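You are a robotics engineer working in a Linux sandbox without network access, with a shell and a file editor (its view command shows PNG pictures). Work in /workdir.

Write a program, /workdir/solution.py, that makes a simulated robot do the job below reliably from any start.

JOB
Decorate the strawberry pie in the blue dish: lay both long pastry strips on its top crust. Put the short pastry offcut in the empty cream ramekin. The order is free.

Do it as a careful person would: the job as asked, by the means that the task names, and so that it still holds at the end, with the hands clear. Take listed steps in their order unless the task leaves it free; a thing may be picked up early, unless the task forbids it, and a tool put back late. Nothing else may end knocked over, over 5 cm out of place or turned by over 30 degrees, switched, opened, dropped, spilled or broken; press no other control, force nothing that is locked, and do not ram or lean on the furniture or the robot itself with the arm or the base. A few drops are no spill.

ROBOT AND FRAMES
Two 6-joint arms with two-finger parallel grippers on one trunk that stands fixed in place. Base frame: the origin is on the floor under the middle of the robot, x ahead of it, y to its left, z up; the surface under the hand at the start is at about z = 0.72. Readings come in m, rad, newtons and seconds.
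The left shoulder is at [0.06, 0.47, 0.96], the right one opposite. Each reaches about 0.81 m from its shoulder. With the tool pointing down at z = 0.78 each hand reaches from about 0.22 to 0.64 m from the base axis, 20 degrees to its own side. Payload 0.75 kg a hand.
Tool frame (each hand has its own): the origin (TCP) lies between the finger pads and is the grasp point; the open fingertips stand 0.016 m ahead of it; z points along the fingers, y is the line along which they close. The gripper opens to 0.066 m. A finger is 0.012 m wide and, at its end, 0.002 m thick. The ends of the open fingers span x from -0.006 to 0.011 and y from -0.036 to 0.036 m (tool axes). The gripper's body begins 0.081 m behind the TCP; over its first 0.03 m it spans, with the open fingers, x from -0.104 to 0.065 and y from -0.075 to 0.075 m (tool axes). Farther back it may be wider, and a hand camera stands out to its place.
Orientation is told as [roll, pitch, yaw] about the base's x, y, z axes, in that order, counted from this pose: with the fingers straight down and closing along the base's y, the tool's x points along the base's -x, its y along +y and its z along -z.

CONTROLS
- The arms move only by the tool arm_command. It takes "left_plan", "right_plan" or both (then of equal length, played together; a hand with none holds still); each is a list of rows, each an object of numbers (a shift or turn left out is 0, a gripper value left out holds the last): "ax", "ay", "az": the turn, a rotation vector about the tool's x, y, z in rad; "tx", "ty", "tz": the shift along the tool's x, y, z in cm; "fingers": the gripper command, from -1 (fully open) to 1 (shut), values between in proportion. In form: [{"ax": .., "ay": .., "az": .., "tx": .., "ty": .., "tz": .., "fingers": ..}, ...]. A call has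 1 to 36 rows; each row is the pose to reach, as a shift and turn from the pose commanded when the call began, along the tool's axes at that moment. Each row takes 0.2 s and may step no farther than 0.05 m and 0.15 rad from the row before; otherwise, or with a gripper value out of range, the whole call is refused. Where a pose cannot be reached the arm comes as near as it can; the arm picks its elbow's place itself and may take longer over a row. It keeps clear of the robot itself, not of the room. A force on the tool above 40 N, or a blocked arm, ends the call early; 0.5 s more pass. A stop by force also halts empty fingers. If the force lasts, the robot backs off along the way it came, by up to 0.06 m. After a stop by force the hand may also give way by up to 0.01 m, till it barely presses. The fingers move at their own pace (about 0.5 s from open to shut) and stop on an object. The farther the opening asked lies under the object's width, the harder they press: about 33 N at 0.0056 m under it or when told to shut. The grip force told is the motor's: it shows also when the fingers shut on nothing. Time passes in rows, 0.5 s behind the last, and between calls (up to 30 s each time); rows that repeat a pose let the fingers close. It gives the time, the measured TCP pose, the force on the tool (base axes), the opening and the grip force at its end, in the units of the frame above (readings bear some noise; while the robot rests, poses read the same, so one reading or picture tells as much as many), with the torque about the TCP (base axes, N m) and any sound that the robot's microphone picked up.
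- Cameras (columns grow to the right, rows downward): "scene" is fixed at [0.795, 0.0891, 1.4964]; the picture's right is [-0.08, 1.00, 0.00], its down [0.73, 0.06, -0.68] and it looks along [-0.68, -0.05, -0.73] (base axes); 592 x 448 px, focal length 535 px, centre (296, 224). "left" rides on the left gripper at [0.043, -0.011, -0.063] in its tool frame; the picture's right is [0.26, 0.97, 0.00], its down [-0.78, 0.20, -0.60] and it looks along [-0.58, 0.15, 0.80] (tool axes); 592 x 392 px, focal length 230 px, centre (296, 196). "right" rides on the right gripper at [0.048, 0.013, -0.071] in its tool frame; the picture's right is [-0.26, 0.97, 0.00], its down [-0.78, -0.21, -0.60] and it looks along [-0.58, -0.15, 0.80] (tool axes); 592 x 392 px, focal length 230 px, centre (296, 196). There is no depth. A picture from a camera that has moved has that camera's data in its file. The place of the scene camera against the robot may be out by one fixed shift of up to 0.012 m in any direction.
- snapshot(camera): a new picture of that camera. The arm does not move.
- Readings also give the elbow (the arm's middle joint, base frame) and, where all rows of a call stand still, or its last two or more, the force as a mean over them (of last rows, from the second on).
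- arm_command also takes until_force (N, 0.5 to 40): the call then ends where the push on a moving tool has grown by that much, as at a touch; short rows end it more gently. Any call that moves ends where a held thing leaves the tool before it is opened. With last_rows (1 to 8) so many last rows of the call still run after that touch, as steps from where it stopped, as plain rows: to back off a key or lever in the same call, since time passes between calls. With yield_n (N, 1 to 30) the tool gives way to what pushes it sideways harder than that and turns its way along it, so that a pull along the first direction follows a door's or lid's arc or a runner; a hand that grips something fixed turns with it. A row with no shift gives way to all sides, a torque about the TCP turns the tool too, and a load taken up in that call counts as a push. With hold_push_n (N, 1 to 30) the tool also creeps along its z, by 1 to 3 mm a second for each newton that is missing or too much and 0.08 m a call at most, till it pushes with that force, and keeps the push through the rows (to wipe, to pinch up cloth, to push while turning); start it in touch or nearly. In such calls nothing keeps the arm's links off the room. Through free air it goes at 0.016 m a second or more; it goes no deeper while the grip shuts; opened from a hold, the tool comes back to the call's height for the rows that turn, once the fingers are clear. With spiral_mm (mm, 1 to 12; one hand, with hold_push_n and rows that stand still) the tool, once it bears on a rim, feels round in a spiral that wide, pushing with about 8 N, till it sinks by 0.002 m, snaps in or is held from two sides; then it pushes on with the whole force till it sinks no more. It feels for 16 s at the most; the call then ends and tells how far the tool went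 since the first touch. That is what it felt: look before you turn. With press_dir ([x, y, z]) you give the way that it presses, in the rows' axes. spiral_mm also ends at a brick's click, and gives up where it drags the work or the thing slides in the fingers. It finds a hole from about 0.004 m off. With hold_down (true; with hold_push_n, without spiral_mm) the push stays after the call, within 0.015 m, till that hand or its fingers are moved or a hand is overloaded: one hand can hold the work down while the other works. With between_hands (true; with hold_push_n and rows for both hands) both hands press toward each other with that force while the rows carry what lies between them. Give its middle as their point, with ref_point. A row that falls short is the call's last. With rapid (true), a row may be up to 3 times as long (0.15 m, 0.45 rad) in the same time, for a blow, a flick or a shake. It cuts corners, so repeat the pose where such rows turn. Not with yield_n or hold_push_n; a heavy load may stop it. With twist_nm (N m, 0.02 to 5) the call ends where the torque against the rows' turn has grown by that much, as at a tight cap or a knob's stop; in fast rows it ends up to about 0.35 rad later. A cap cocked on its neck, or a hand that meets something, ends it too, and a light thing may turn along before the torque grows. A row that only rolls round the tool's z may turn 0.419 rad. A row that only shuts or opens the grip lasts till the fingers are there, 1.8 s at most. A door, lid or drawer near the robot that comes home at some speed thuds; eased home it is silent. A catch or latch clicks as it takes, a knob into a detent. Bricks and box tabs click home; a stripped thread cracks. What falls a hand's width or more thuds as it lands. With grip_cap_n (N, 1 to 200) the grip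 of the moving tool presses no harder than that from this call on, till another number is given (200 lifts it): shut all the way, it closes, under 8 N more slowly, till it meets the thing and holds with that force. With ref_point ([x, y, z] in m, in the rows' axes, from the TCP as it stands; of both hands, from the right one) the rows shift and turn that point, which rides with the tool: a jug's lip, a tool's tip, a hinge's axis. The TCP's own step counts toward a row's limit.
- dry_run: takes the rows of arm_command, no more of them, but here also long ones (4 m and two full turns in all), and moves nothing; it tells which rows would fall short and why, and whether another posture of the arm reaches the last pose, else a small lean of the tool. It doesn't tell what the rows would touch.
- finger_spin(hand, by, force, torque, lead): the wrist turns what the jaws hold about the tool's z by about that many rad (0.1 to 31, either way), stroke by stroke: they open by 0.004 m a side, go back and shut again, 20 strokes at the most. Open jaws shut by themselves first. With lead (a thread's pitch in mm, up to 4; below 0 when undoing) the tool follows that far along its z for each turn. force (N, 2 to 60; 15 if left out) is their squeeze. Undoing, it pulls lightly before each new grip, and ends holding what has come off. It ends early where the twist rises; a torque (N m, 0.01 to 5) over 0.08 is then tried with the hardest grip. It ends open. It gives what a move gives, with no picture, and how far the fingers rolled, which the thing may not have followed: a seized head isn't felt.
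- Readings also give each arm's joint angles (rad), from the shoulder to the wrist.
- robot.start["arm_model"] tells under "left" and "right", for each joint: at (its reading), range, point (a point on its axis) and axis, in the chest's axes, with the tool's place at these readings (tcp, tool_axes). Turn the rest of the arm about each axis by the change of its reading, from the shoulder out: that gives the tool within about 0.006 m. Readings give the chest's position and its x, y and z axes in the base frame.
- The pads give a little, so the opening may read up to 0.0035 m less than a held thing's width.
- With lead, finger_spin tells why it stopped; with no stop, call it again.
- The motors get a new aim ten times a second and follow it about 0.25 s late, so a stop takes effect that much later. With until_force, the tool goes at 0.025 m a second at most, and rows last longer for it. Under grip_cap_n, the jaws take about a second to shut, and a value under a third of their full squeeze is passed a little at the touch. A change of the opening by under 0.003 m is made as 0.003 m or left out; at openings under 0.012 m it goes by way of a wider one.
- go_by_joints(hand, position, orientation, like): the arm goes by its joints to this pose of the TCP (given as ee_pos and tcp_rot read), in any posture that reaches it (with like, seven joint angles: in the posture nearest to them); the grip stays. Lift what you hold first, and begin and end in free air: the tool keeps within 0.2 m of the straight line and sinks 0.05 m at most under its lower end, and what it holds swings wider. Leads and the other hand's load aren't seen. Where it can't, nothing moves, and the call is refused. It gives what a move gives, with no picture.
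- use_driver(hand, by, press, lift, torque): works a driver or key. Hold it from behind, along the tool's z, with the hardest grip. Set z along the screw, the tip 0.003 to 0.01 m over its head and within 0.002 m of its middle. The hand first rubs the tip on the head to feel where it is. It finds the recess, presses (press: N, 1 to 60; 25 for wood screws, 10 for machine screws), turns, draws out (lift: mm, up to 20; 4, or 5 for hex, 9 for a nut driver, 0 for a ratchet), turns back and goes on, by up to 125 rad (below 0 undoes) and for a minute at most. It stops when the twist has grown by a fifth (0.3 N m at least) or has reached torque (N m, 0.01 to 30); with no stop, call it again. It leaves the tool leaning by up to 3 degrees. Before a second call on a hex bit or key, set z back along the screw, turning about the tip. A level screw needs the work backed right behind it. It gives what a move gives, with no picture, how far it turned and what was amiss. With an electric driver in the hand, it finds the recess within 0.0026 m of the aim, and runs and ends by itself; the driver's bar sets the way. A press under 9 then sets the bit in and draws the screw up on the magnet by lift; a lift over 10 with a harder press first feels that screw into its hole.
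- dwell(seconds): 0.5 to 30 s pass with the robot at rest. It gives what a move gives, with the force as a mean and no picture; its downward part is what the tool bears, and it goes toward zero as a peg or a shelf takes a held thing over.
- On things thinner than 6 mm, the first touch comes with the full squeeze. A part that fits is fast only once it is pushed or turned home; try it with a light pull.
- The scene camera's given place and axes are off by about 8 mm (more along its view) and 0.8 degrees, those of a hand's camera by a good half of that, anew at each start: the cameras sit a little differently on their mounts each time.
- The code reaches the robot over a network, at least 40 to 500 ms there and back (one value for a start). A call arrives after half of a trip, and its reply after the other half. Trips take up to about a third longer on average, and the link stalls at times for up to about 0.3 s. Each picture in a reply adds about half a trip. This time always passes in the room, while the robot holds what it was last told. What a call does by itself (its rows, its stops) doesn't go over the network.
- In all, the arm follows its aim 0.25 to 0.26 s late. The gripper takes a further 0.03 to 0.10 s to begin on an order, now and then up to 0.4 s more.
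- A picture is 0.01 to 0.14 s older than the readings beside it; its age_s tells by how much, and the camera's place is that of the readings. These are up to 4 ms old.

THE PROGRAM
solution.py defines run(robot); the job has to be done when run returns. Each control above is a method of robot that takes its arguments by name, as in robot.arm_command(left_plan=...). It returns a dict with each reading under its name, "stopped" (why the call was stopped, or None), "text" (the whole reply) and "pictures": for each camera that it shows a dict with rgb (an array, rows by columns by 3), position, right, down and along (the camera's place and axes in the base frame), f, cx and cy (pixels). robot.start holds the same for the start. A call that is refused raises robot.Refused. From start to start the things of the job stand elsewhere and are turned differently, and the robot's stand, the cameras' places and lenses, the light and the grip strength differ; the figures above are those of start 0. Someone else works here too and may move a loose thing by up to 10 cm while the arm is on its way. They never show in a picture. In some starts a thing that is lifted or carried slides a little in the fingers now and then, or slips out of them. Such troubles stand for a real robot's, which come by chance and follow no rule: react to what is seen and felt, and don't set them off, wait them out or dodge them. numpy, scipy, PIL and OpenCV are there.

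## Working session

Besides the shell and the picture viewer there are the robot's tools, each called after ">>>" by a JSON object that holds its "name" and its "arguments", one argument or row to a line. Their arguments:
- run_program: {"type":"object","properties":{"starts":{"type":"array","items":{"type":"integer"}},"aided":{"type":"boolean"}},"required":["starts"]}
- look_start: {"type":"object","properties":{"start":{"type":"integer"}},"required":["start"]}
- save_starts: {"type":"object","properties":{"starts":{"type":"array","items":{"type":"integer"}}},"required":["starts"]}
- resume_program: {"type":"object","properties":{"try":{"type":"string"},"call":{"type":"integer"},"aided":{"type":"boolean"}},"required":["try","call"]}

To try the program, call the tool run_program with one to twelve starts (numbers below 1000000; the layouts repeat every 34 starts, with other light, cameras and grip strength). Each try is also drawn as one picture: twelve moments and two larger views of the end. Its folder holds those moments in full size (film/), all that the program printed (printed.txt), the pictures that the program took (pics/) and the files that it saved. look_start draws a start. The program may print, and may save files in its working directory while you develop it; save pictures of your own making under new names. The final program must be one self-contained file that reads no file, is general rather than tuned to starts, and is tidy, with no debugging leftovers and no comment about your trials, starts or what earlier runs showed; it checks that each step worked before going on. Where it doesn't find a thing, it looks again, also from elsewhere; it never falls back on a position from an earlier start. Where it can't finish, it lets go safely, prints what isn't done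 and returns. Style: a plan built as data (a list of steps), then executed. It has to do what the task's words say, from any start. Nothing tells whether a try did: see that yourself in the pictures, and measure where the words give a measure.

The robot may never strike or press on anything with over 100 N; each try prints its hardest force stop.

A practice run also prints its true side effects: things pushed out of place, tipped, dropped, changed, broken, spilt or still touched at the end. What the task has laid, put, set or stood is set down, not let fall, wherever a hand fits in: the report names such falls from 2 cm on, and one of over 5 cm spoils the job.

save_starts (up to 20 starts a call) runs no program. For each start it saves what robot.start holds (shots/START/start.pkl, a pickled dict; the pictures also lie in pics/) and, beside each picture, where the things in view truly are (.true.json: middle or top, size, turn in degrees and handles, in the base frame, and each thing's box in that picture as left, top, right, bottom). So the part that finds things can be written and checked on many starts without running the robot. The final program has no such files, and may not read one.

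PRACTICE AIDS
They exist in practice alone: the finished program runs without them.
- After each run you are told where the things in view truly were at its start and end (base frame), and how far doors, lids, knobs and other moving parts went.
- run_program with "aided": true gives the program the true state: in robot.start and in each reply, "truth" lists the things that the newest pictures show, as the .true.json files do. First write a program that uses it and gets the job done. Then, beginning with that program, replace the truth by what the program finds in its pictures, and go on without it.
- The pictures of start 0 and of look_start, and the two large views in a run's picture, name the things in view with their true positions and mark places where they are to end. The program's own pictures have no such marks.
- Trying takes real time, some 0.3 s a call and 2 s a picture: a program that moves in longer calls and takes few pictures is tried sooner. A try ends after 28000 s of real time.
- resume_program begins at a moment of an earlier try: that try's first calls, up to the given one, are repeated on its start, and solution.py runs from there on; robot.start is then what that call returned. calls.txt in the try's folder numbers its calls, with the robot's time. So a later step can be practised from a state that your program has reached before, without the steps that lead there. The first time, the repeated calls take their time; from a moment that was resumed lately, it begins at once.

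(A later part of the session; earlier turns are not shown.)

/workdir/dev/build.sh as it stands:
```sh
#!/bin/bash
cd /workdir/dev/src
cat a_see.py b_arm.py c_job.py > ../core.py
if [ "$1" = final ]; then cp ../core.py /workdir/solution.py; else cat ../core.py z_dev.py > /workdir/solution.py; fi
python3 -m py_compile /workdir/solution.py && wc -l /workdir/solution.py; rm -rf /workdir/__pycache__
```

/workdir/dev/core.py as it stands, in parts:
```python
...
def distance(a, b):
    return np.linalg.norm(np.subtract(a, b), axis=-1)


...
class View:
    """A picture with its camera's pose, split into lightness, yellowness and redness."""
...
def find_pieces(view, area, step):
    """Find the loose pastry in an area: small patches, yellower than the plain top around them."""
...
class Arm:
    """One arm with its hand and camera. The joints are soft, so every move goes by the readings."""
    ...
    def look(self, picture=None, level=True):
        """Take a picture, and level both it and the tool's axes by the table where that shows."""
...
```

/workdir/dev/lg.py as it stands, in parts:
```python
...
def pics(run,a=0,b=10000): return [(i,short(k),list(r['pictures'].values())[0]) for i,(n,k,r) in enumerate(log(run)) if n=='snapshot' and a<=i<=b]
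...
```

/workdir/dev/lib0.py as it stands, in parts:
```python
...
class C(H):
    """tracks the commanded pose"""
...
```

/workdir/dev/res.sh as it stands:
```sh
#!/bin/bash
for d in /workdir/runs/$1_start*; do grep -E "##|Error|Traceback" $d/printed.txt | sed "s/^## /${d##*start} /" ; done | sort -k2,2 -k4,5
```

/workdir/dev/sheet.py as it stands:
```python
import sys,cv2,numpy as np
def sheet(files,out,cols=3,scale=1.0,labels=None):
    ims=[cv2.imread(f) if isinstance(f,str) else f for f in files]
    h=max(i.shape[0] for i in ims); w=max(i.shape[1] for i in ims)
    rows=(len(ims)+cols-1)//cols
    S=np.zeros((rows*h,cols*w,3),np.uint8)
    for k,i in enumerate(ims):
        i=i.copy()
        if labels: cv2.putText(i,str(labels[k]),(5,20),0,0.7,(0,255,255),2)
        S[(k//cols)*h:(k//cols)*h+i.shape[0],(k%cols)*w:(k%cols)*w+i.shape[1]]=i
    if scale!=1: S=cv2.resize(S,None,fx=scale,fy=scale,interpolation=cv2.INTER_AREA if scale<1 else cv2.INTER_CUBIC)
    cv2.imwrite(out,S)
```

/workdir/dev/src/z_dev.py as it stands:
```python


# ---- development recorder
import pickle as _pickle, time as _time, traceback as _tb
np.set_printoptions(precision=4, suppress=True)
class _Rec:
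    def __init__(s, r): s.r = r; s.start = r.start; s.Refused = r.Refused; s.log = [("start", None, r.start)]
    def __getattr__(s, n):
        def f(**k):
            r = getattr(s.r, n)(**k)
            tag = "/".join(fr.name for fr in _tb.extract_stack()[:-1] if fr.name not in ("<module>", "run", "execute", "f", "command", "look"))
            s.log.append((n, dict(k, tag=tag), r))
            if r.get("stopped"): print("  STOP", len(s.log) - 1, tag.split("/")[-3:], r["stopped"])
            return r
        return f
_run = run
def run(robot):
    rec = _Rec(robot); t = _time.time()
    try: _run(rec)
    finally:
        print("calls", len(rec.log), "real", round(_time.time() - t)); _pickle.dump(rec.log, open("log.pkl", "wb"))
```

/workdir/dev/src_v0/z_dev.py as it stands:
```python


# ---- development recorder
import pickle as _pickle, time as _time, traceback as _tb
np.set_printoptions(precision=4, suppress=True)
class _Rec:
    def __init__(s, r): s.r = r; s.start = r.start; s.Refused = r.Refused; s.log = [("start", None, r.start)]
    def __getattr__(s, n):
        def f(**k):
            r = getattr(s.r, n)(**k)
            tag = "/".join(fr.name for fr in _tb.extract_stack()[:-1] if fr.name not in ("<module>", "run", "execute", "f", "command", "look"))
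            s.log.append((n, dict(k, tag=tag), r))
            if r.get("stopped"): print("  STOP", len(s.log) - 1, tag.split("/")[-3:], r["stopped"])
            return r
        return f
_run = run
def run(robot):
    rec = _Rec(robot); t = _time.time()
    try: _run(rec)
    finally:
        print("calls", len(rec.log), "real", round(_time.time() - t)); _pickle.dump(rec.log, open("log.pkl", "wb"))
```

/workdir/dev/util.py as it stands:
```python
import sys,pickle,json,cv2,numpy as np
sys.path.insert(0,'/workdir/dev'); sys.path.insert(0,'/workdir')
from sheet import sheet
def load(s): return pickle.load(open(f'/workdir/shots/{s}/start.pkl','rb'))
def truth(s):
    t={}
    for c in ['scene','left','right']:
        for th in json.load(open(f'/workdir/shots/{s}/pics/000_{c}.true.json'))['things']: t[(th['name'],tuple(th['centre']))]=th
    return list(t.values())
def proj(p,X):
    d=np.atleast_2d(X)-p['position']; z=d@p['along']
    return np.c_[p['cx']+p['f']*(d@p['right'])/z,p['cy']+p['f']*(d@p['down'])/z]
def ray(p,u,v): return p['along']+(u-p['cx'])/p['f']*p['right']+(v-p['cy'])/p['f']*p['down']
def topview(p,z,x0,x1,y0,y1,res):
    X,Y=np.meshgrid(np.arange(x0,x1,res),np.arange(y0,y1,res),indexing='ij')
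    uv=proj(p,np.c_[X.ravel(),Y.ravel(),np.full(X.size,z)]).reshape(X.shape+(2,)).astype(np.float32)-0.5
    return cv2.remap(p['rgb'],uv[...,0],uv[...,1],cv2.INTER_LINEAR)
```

```bash
cd /workdir; dev/res.sh 015; ls runs/015_start0; python3 dev/lg.py 015_start0 all | head -60
```

```text
0 o r - l3 W14.4 | shut y1.4 w5.5 | down13 z12 t20 L41 SETBACK the right fingers did not get to their opening
19 o r - l3 W15.0 | shut y2.5 w6.1 SETBACK the offcut did not come up
2 o r - l3 W15.0 | shut y0.8 w5.8 SETBACK the offcut did not come up
9 o r - l3 W14.3 | shut y0.3 w5.3 SETBACK the offcut did not come up
1 shut y1.4 w4.3 start(38)
14 shut y-0.8 w4.4 start(42)
11 shut y2.4 w4.6 start(41)
5 shut y0.2 w4.7 start(43)
7 shut y2.0 w5.0 start(44)
15 shut y0.8 w5.1 start(46) shake(46)- press(68)- wait(67)+
12 shut y1.0 w5.5 start(39) wait(41)- flutter(38)- twist(35)- shake(33)- slide(42)+
3 shut y2.9 w8.3 start(38) shake(36)+
calls.txt
film
film.png
log.pkl
pics
printed.txt
solution.py
1 travel/move l 7 [ 87.1 186.8  28.6] t 3.3 [0.2747, 0.3977, 0.9854] F [10.9, -5.3, 2.8] 0.0659 
2 travel/move r 14 [-102.1   12.   213.1] t 6.8 [0.3719, -0.0857, 0.8652] F [-12.2, -13.4, 0.4] 0.026 
3 travel/move r 1 [ 1.5 -4.  18.8] t 7.7 [0.3756, -0.0845, 0.8474] F [-9.4, -10.5, 1.6] 0.026 
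4 _run_code/pick_up offcut [0.379, -0.07, 0.722] top 0.724 sides [ 0. 34.]
4 _run_code/pick_up strip [0.349, 0.028, 0.722] top 0.724 sides [12. 71.]
4 _run_code/pick_up strip [0.449, 0.035, 0.722] top 0.724 sides [62. 14.]
5 pick_up/move r 3 [ -6.  -10.7  71.2] t 9.4 [0.3838, -0.0718, 0.7798] F [4.5, 3.7, 5.5] 0.026 
6 pick_up/move r 1 [-0.   5.5  3.5] t 10.2 [0.3791, -0.073, 0.7739] F [4.0, 3.5, 4.4] 0.026 
7 _run_code/pick_up offcut [0.379, -0.07, 0.722] top 0.724 sides [ 0. 34.]
7 _run_code/pick_up strip [0.349, 0.028, 0.722] top 0.724 sides [12. 71.]
7 _run_code/pick_up strip [0.449, 0.035, 0.722] top 0.724 sides [62. 14.]
8 pick_up/move r 2 [-12.   -0.2  23.2] t 11.9 [0.3707, -0.0625, 0.7497] F [-10.3, -13.8, 5.0] 0.026 
9 pick_up/move r 1 [-1.8 -5.1 -2.2] t 12.7 [0.3745, -0.0581, 0.752] F [-11.6, -14.5, 5.4] 0.026 
10 _run_code/pick_up offcut [0.379, -0.07, 0.722] top 0.724 sides [ 0. 34.]
10 _run_code/pick_up strip [0.349, 0.028, 0.722] top 0.724 sides [12. 71.]
10 _run_code/pick_up strip [0.449, 0.035, 0.722] top 0.724 sides [62. 14.]
11 pick_up/lower r 1 [1.6 0.6 7.6] t 14.1 [0.3746, -0.0584, 0.7449] F [-6.2, -9.8, 5.3] 0.026 
12 pick_up/lower r 1 [0.9 0.4 3.4] t 15.0 [0.3751, -0.0575, 0.742] F [-3.6, -3.2, 4.9] 0.026 
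13 pick_up/lower r 1 [1.3 1.  1.9] t 16.0 [0.3754, -0.057, 0.741] F [-2.1, -1.4, 3.8] 0.026 
14 pick_up/lower r 1 [1.6 1.4 1.8] t 16.9 [0.3753, -0.0578, 0.7392] F [6.5, 9.8, 6.9] 0.026 
15 pick_up/lower r 1 [1.1 1.1 1.9] t 17.9 [0.3752, -0.0578, 0.7392] F [0.0, 1.1, 5.9] 0.026 
16 pick_up/lower r 1 [0.2 0.1 2. ] t 18.8 [0.3751, -0.0578, 0.7392] F [-0.1, 0.4, 9.2] 0.026 
17 _run_code/pick_up r 1 [-0.8 -0.3 -8. ] t 19.6 [0.3742, -0.0593, 0.739] F [0.2, 0.7, 2.2] 0.026 
18 pick_up/note offcut [0.379, -0.07, 0.722] top 0.724 sides [ 0. 34.]
18 pick_up/note strip [0.349, 0.028, 0.722] top 0.724 sides [12. 71.]
18 pick_up/note strip [0.449, 0.035, 0.722] top 0.724 sides [62. 14.]Traceback (most recent call last):
  File "/workdir/dev/lg.py", line 24, in <module>
    print(i,short(k),h[0],len(k[h+'_plan']),np.round([row['tx']*10,row['ty']*10,row['tz']*10],1),'t',r['time'],r[h+'_ee_pos'],'F',r[h+'_wrist_force'],r[h+'_gripper_width'],r['stopped'] or '')
                                                      ~~~^^^^^^
KeyError: 'tx'
```

View /workdir/start0/pics/000_scene.png

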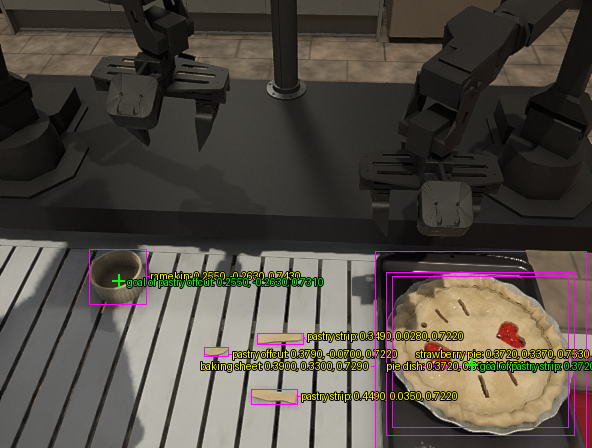

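```bash
cd /workdir; sed -i "s/np.round(\[row\['tx'\]\*10,row\['ty'\]\*10,row\['tz'\]\*10\],1)/np.round([row.get(a,0)*10 for a in ('tx','ty','tz')],1)/" dev/lg.py
for s in 19 2 9; do echo == $s; python3 dev/lg.py 015_start$s all 15 27 | grep -v "strip \[" | cut -c1-170; done
python3 - <<'E'
import sys; sys.path.insert(0,'dev')
from lg import *
ims=[];L=[]
for s in (19,2,9,1):
    for i,t,p in pics(f'015_start{s}')[1:7]:
        im=p['rgb'][20:230,191:401,::-1].astype(float); im=np.clip(im*230/np.percentile(im,97),0,255).astype(np.uint8); ims.append(im); L.append(f'{s}:{i}')
    while len(ims)%6: ims.append(np.zeros_like(ims[-1])); L.append('')
sheet(ims,'dev/view/a.png',6,1,L)
E
```

```text
== 19
15 pick_up/lower r 1 [ 0.2 -0.1  2. ] t 17.0 [0.377, -0.0705, 0.7375] F [-13.4, -16.8, 12.5] 0.0262 
16 _run_code/pick_up r 1 [-0.6  0.2 -8. ] t 17.9 [0.376, -0.0713, 0.7375] F [-7.8, -9.0, 4.1] 0.0261 
17 pick_up/note offcut [0.379, -0.07, 0.722] top 0.724 sides [ 0. 34.]
18 pick_up/close r 8 [0 0 0] t 21.1 [0.3759, -0.0715, 0.7375] F [-4.0, -5.3, 4.0] 0.0061 
19 pick_up/note offcut [0.375, -0.072, 0.723] top 0.728 sides [ 6. 35.]
20 _run_code/pick_up r 7 [ -4.5   2.3 -59.8] t 23.9 [0.3707, -0.0766, 0.7789] F [2.6, 3.2, -9.3] 0.0054 
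21 rise/move r 4 [ -0.    6.4 -82.1] t 25.3 [0.3728, -0.0785, 0.8638] F [11.1, 13.7, -3.8] 0.0054 
22 _run_code/pick_up offcut [0.363, -0.075, 0.723] top 0.73 sides [ 3. 42.]
== 2
15 pick_up/lower r 1 [ 0.2 -0.   2. ] t 21.7 [0.3774, -0.0635, 0.7391] F [3.0, 0.8, 10.4] 0.0258 
16 _run_code/pick_up r 1 [-0.7  0.1 -8. ] t 22.8 [0.3772, -0.0637, 0.7391] F [6.3, 5.7, 1.3] 0.0255 
17 pick_up/note offcut [0.379, -0.07, 0.722] top 0.724 sides [ 0. 34.]
18 pick_up/close r 8 [0 0 0] t 26.1 [0.3761, -0.0653, 0.7392] F [2.5, 3.3, 2.5] 0.0058 
19 pick_up/note offcut [0.378, -0.071, 0.723] top 0.728 sides [ 6. 36.]
20 _run_code/pick_up r 7 [ -4.6   1.1 -59.8] t 29.5 [0.3697, -0.072, 0.7797] F [2.6, 1.3, -8.3] 0.0061 
21 rise/move r 4 [  0.    5.2 -81.4] t 31.3 [0.3702, -0.0734, 0.8628] F [7.2, 9.8, -4.7] 0.0061 
22 _run_code/pick_up offcut [0.358, -0.063, 0.723] top 0.727 sides [ 0. 51.]
== 9
15 _run_code/pick_up r 1 [ 0.2  0.1 -8. ] t 16.2 [0.3804, -0.0729, 0.7347] F [-9.2, -10.4, 1.7] 0.026 
16 pick_up/note offcut [0.379, -0.07, 0.722] top 0.724 sides [ 0. 34.]
17 pick_up/close r 8 [0 0 0] t 19.4 [0.3808, -0.0724, 0.7351] F [-4.3, -6.8, 1.9] 0.0053 
18 pick_up/note offcut [0.378, -0.07, 0.722] top 0.726 sides [ 5. 37.]
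19 _run_code/pick_up r 6 [  1.6   0.5 -60. ] t 21.5 [0.377, -0.0767, 0.7763] F [-1.6, -1.6, -8.6] 0.0056 
20 rise/move r 4 [  8.8   3.6 -84.4] t 22.9 [0.3777, -0.079, 0.8629] F [3.4, 4.9, -6.7] 0.0056 
21 _run_code/pick_up offcut [0.371, -0.073, 0.723] top 0.727 sides [ 5. 45.]
```

View /workdir/dev/view/a.png

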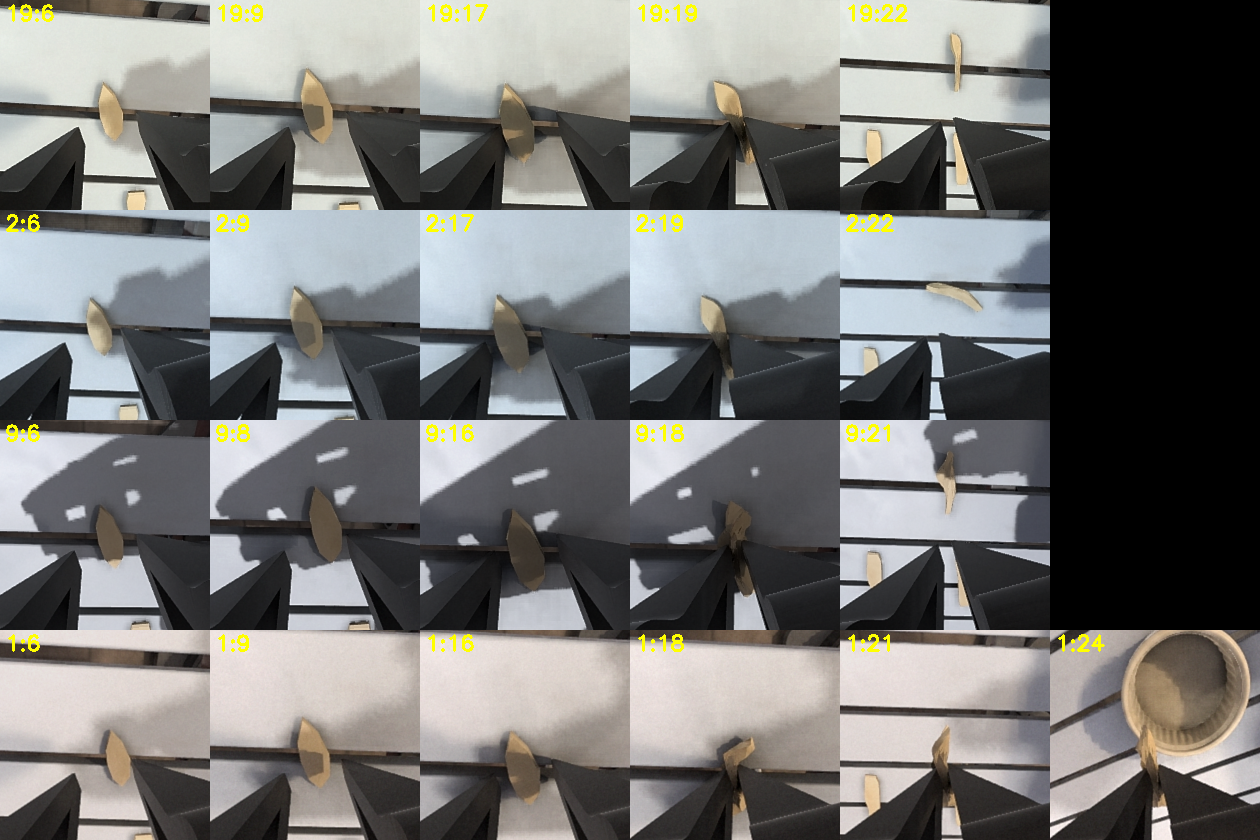

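```bash
cd /workdir; ls runs | cut -c1-3 | uniq -c | tr '\n' ' '; python3 - <<'E'
import sys,glob; sys.path.insert(0,'dev')
from lg import *
ims=[];L=[]
for run in sorted(glob.glob('runs/013_*'))[:6]+sorted(glob.glob('runs/010_*'))[:3]:
    run=run[5:]
    try: P=pics(run)
    except Exception as e: continue
    idx=[j for j,(i,t,p) in enumerate(P) if t=='set_down/note' and (j+1==len(P) or P[j+1][1]!='set_down/note')]
    for j in idx[-1:]:
        for i,t,p in P[j-1:j+1]:
            im=p['rgb'][0:260,150:440,::-1].astype(float); im=np.clip(im*230/np.percentile(im,97),0,255).astype(np.uint8); ims.append(im); L.append(f'{run}:{i}')
sheet(ims,'dev/view/a.png',6,0.85,L)
E
```

```text
      1 003       1 004       2 005       2 006       4 007       4 008       4 009       4 010       8 011       8 012       8 013      10 014      12 015 
```

View /workdir/dev/view/a.png

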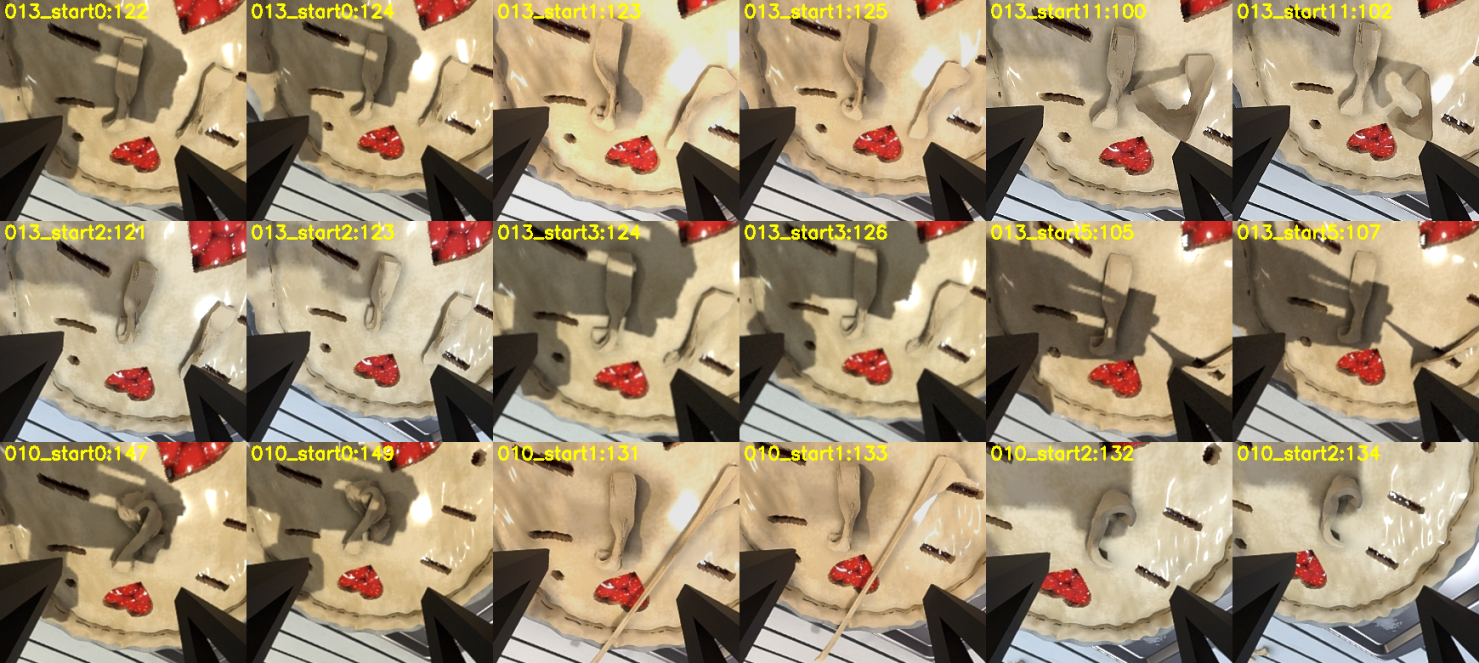

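```bash
cd /workdir; cat runs/*/printed.txt | grep STOP | sed 's/STOP [0-9]*//' | cut -c1-200 | sort | uniq -c | sort -rn | head; python3 - <<'E'
import sys,glob; sys.path.insert(0,'dev')
from lg import *
ims=[];L=[]
for run in sorted(glob.glob('runs/015_*'))+sorted(glob.glob('runs/010_*')):
    run=run[5:]
    P=pics(run)
    J=[j for j,(i,t,p) in enumerate(P) if 'stuck' in t]
    if run.startswith('010'):
        J=[j for j,(i,t,p) in enumerate(P) if t=='set_down/note' and (j+1==len(P) or P[j+1][1]!='set_down/note')][:1]
        J=[j-1 for j in J]
    K=[j for j,(i,t,p) in enumerate(P) if 'lay_in_goal' in t]
    if J and K:
      for j in [[k for k in K if k<J[-1]][-1] if not run.startswith('010') else J[-1]+1, J[-1]]:
        i,t,p=P[j]
        im=p['rgb'][0:260,150:440,::-1].astype(float); im=np.clip(im*230/np.percentile(im,97),0,255).astype(np.uint8); ims.append(im); L.append(f'{run}:{i}')
sheet(ims,'dev/view/a.png',6,0.8,L)
E
```

```text
      3    ['lay_in_goal', 'set_down', 'lower'] stopped in row 1 (right hand): the force on the tool passed its limit at 40 N (the readings are from after the stop); the commanded pose is now the measured one
      2    ['pick_up', 'close', 'set_opening'] stopped in row 2 (left hand): the held thing left the tool; the commanded pose is now the measured one
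      2    ['lay_in_goal', 'set_down', 'move'] stopped in row 2 (right hand): the force on the tool passed its limit at 40 N (the readings are from after the stop); the commanded pose is now the measured one
      1    ['_run_module_as_main', '_run_code', 'trial'] stopped in row 4 (left hand): the held thing left the tool; the commanded pose is now the measured one
      1    ['_run_module_as_main', '_run_code', 'pick_up'] stopped in row 3 (left hand): the held thing left the tool; the commanded pose is now the measured one
      1    ['_run_module_as_main', '_run_code', 'pick_up'] stopped in row 1 (left hand): the held thing left the tool; the commanded pose is now the measured one
      1    ['_run_code', 'pick_up', 'set_opening'] stopped in row 2 (left hand): the held thing left the tool; the commanded pose is now the measured one
      1    ['_run_code', 'pick_up', 'close'] stopped in row 7 (right hand): the held thing left the tool; the commanded pose is now the measured one
      1    ['_run_code', 'pick_up', 'close'] stopped in row 6 (right hand): the held thing left the tool; the commanded pose is now the measured one
      1    ['_run_code', 'pick_up', 'close'] stopped in row 2 (right hand): the held thing left the tool; the commanded pose is now the measured one
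```

View /workdir/dev/view/a.png

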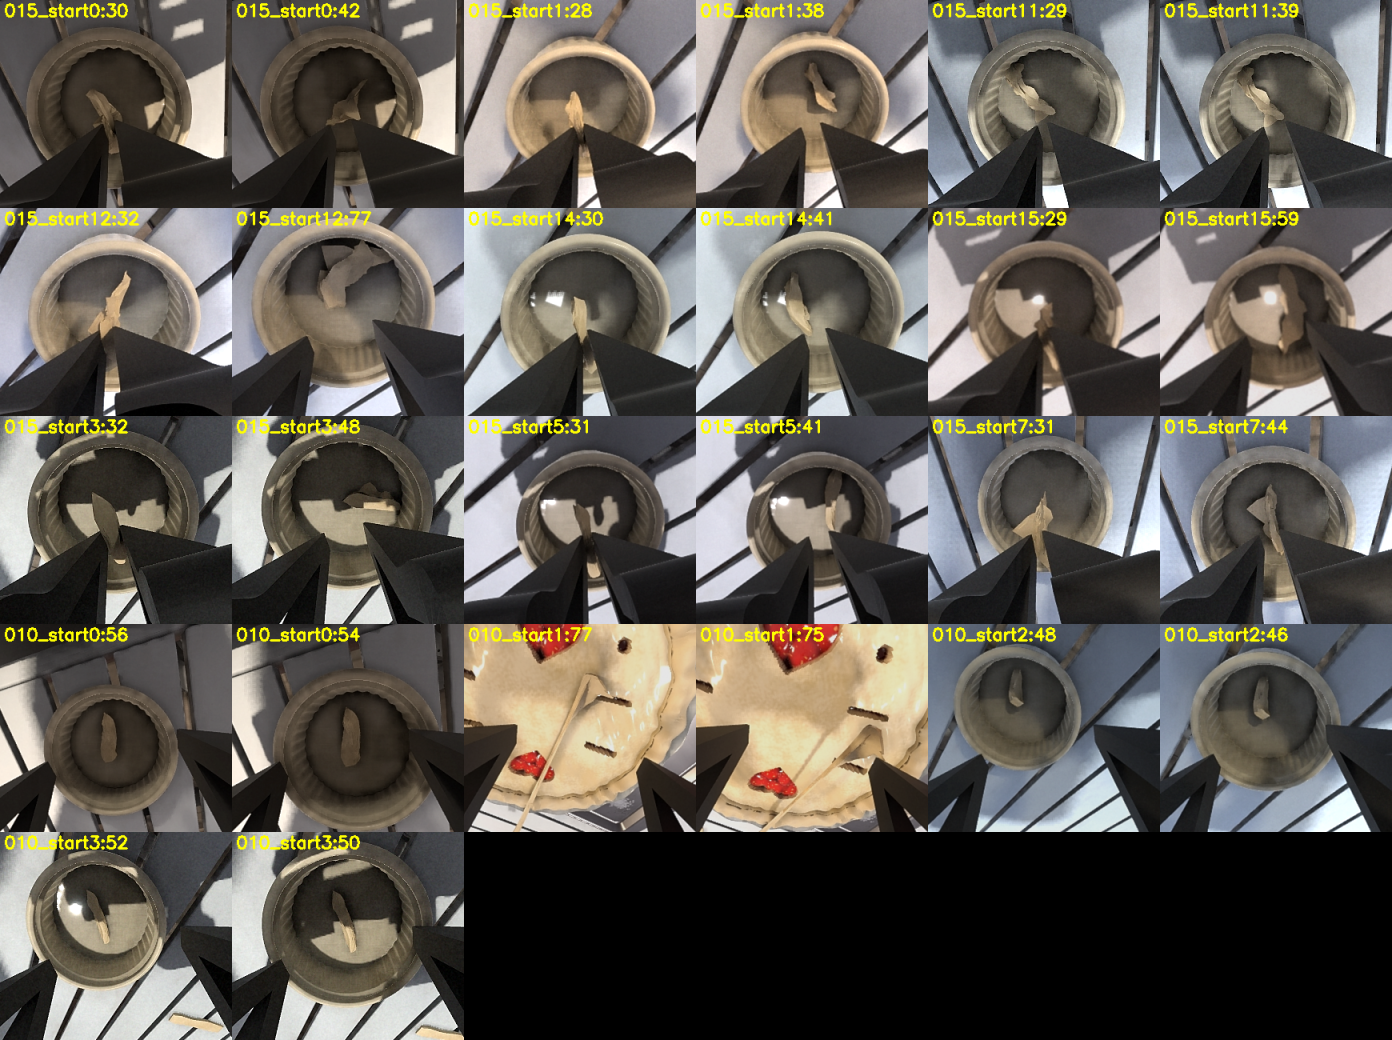

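```bash
cd /workdir; cat dev/t_see.py | head -40; dev/build.sh >/dev/null; cat > /tmp/t.py <<'E'
import sys; sys.path.insert(0,'/workdir/dev')
from util import *
import core as C
st={'strip':[],'offcut':[]}
for s in range(34):
    S=load(s); T=[t for t in truth(s) if t['name'] in('pastry strip','pastry offcut')]
    out=[]
    for cam in ('scene','left','right'):
        v=C.View(S['pictures'][cam])
        if cam!='scene':
            class R: start=S
            a=C.Arm(R,cam); v=a.look(S['pictures'][cam])
        n=0
        for p in C.find_pieces(v,C.WORK_AREA,0.0015):
            t=min(T,key=lambda t:C.distance(t['centre'][:2],p.xy)); d=C.distance(t['centre'][:2],p.xy)
            if d<0.045:
                n+=p.clear
                if cam=='scene': st[t['name'][7:]].append((p.area*1e6,p.length*1e3))
            elif p.clear: out.append(f'FP {cam} {p.xy.round(2)} a{p.area*1e6:.0f} l{p.length*1e3:.0f} d{d:.2f}')
        out.append(f'{cam[0]}{n}')
    print(s,*out,end=' ; ')
for k,v in st.items(): print(k,np.percentile(v,[0,10,50,90,100],axis=0).round().T)
E
python3 /tmp/t.py
```

```text
import sys,time; sys.path.insert(0,'dev'); sys.path.insert(0,'dev/src')
from util import *
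from a_see import *
from lib0 import rot_of
np.set_printoptions(precision=3,suppress=True,linewidth=170)
def best(v,ves,area):
    c=find_vessel(v,ves,area); band=0.003 + 0.05 * ves.radius
    if c is None:
        cs=cells_of(area,.006).reshape(-1,2); return None,outline_scores(v,ves,cs,band+.002).max()
    return c,outline_scores(v,ves,c[None],band)[0]
for s in (map(int,sys.argv[2:]) if sys.argv[2:] else range(34)):
    d=load(s); T=truth(s)
    for cam in sys.argv[1].split(','):
        t0=time.time(); v=View(d['pictures'][cam]); out=f'{s:2d} {cam:5s}'
        if cam!='scene':
            P=np.array(d[cam+'_ee_pos']);R=rot_of(d[cam+'_tcp_rot'])
            o,sc=fit_camera_mount(v,P,R,d[cam+'_gripper_width']); v.position+=R@o
            C=fit_table_tilt(v); out+=' m%.2f '%sc+('T' if C is not None else '-')
            if C is not None: v.position=P+C@(v.position-P); v.axes=C@v.axes
        F={}
        for ves,n in((PIE,'strawberry pie'),(RAMEKIN,'ramekin')):
            c,sc=best(v,ves,WORK_AREA); tc=[t for t in T if t['name']==n][0]['centre'][:2]; F[ves]=c
            out+=f' {ves.name[:3]} {sc:.2f} '+('  --' if c is None else '%4.0f'%(distance(c,tc)*1000))
        for p in find_pieces(v,WORK_AREA,0.0015):
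            if any(c is not None and distance(c,p.xy)<ves.radius+0.03 for ves,c in F.items()): continue
            t=min([t for t in T if 'pastry' in t['name']],key=lambda t:distance(t['centre'][:2],p.xy)); e=distance(t['centre'][:2],p.xy)
            out+=f' | {p.kind[0]} {p.length*1000:.0f} {p.area*1e6:.0f}'+('' if e<.05 and p.kind in t['name'] else f' !!{p.xy}')
        print(out)
0 s3 l1 r2 ; 1 s3 l1 r3 ; 2 s3 l3 r3 ; 3 s3 l1 r2 ; 4 s3 FP left [0.7  0.17] a1382 l85 d0.07 l0 FP right [0.6 0. ] a279 l27 d0.10 r0 ; 5 s3 l1 r3 ; 6 s3 l3 FP right [0.73 0.07] a527 l37 d0.06 r0 ; 7 s3 l1 r2 ; 8 s3 FP left [ 0.34 -0.37] a405 l32 d0.05 FP left [ 0.38 -0.29] a1145 l73 d0.05 FP left [ 0.46 -0.36] a1107 l66 d0.05 l0 r3 ; 9 s3 l0 r3 ; 10 s3 l1 r2 ; 11 s3 l3 r3 ; 12 s3 l2 FP right [ 0.94 -0.61] a398 l45 d0.78 r3 ; 13 s3 l1 r0 ; 14 s3 l1 r3 ; 15 s3 l1 r3 ; 16 s3 l1 r2 ; 17 s3 l1 r1 ; 18 s3 l1 r1 ; 19 s3 l2 r2 ; 20 s3 l1 r3 ; 21 s3 l1 r3 ; 22 s3 l1 r3 ; 23 s3 l1 r3 ; 24 s3 l0 r3 ; 25 s3 l1 r2 ; 26 s3 l1 r2 ; 27 s3 l1 r3 ; 28 s3 l1 r3 ; 29 s3 FP left [ 0.41 -0.01] a1184 l76 d0.06 l0 r2 ; 30 s3 l1 r3 ; 31 s3 l1 r2 ; 32 s3 l0 r3 ; 33 s3 l1 r3 ; strip [[ 963. 1060. 1149. 1233. 1303.]
 [  68.   70.   74.   78.   85.]]
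offcut [[369. 407. 440. 483. 506.]
 [ 32.  33.  35.  36.  38.]]
```

```bash
cd /workdir; python3 dev/t_see.py scene | cut -c1-42 | paste - - - ; cat dev/t_plan.py; cat dev/t_stuck.py
```

```text
 0 scene pie 0.93   18 ram 0.78    5 | s 7	 1 scene pie 0.90   24 ram 0.80   21 | s 7	 2 scene pie 0.91   20 ram 0.80   17 | s 7
 3 scene pie 0.94   19 ram 0.82    8 | s 7	 4 scene pie 0.85   13 ram 0.70   14 | s 7	 5 scene pie 0.89   21 ram 0.79   22 | s 7
 6 scene pie 0.86    6 ram 0.77    7 | s 7	 7 scene pie 0.86   14 ram 0.81   14 | s 7	 8 scene pie 0.89   10 ram 0.81   10 | o 3
 9 scene pie 0.86    5 ram 0.83   13 | s 7	10 scene pie 0.91   16 ram 0.75    9 | s 7	11 scene pie 0.91   15 ram 0.78   12 | s 7
12 scene pie 0.70   24 ram 0.72   22 | s 7	13 scene pie 0.87   20 ram 0.69   22 | s 7	14 scene pie 0.85   13 ram 0.78   18 | s 8
15 scene pie 0.93   10 ram 0.82    7 | s 7	16 scene pie 0.91   12 ram 0.72   18 | s 7	17 scene pie 0.93    8 ram 0.77    7 | s 8
18 scene pie 0.88    5 ram 0.71    2 | s 7	19 scene pie 0.84   11 ram 0.86   20 | s 7	20 scene pie 0.85   16 ram 0.78   21 | s 7
21 scene pie 0.92   11 ram 0.84   16 | s 7	22 scene pie 0.82   28 ram 0.77   35 | s 7	23 scene pie 0.90   19 ram 0.82   22 | s 7
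24 scene pie 0.61   13 ram 0.66   19 | s 8	25 scene pie 0.72   26 ram 0.80   30 | s 7	26 scene pie 0.86   14 ram 0.85    6 | s 7
27 scene pie 0.80   33 ram 0.75   39 | s 7	28 scene pie 0.90    6 ram 0.71   11 | s 7	29 scene pie 0.84   14 ram 0.81   22 | s 7
30 scene pie 0.89    7 ram 0.77   21 | s 7	31 scene pie 0.92    8 ram 0.76    3 | s 7	32 scene pie 0.80    6 ram 0.79    9 | o 4
33 scene pie 0.84   16 ram 0.85   24 | s 7		
import sys,time; sys.path.insert(0,'dev')
from util import *
from core import *
np.set_printoptions(precision=3,suppress=True,linewidth=170)
class Rb: pass
for s in (map(int,sys.argv[1:]) if sys.argv[1:] else range(34)):
    r=Rb(); r.start=load(s); t0=time.time(); j=Job(r); j.take_in(j.scene); out=f'{s:2d} {j.map_is_complete()}'
    for st in j.plan():
        if st.action=='pick_up': k=gripping_stance(st.hand,st.piece,j.vessels)
        elif st.action=='lay_in_goal':
            g=GOALS[st.piece.kind]; k=best_stance(st.hand,at_height(j.vessels[g],g.floor),j.vessels)
        else: k=best_stance(st.hand,at_height(st.piece.xy,TABLE),j.vessels,[st.piece.angle,st.piece.angle+np.pi]); out+=f' @{st.piece.xy}'
        out+=f' |{st.action[:1]}{st.hand[0].upper()} {np.degrees(k.heading):.0f} {np.degrees(k.lean):.0f} c{k.strain:.1f}'
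    print(out,'%.1fs'%(time.time()-t0))
import sys; sys.path.insert(0,'dev')
from lg import *
ims=[];L=[]
def add(p,lab):
    im=p['rgb'][110:250,150:442,::-1].astype(float); im=(255*(im/255)**0.6).astype(np.uint8); ims.append(cv2.resize(im,None,fx=1.5,fy=1.5,interpolation=cv2.INTER_CUBIC)); L.append(lab)
for run in sys.argv[1:]:
    G=log(run); last=None; seen=set()
    for i,(n,k,r) in enumerate(G):
        if n=='arm_command': last=r
        elif n=='snapshot' and 'note' in k['tag'] and last[k['camera']+'_gripper_width']>0.06:
            h=k['camera']; T=[t for t in r['truth'] if 'corners' in t and 'pastry' in t['name']]; tcp=np.array(last[h+'_ee_pos'])
            if any(t['top_z']>tcp[2]-0.022 and np.linalg.norm(t['centre'][:2]-tcp[:2])<0.06 for t in T):
                if h not in seen: add(G[0][2]['pictures'][h],f'{run} start'); seen.add(h)
                add(r['pictures'][h],f'{run}:{i}')
sheet(ims,'dev/view/a.png',4,1,L)
```

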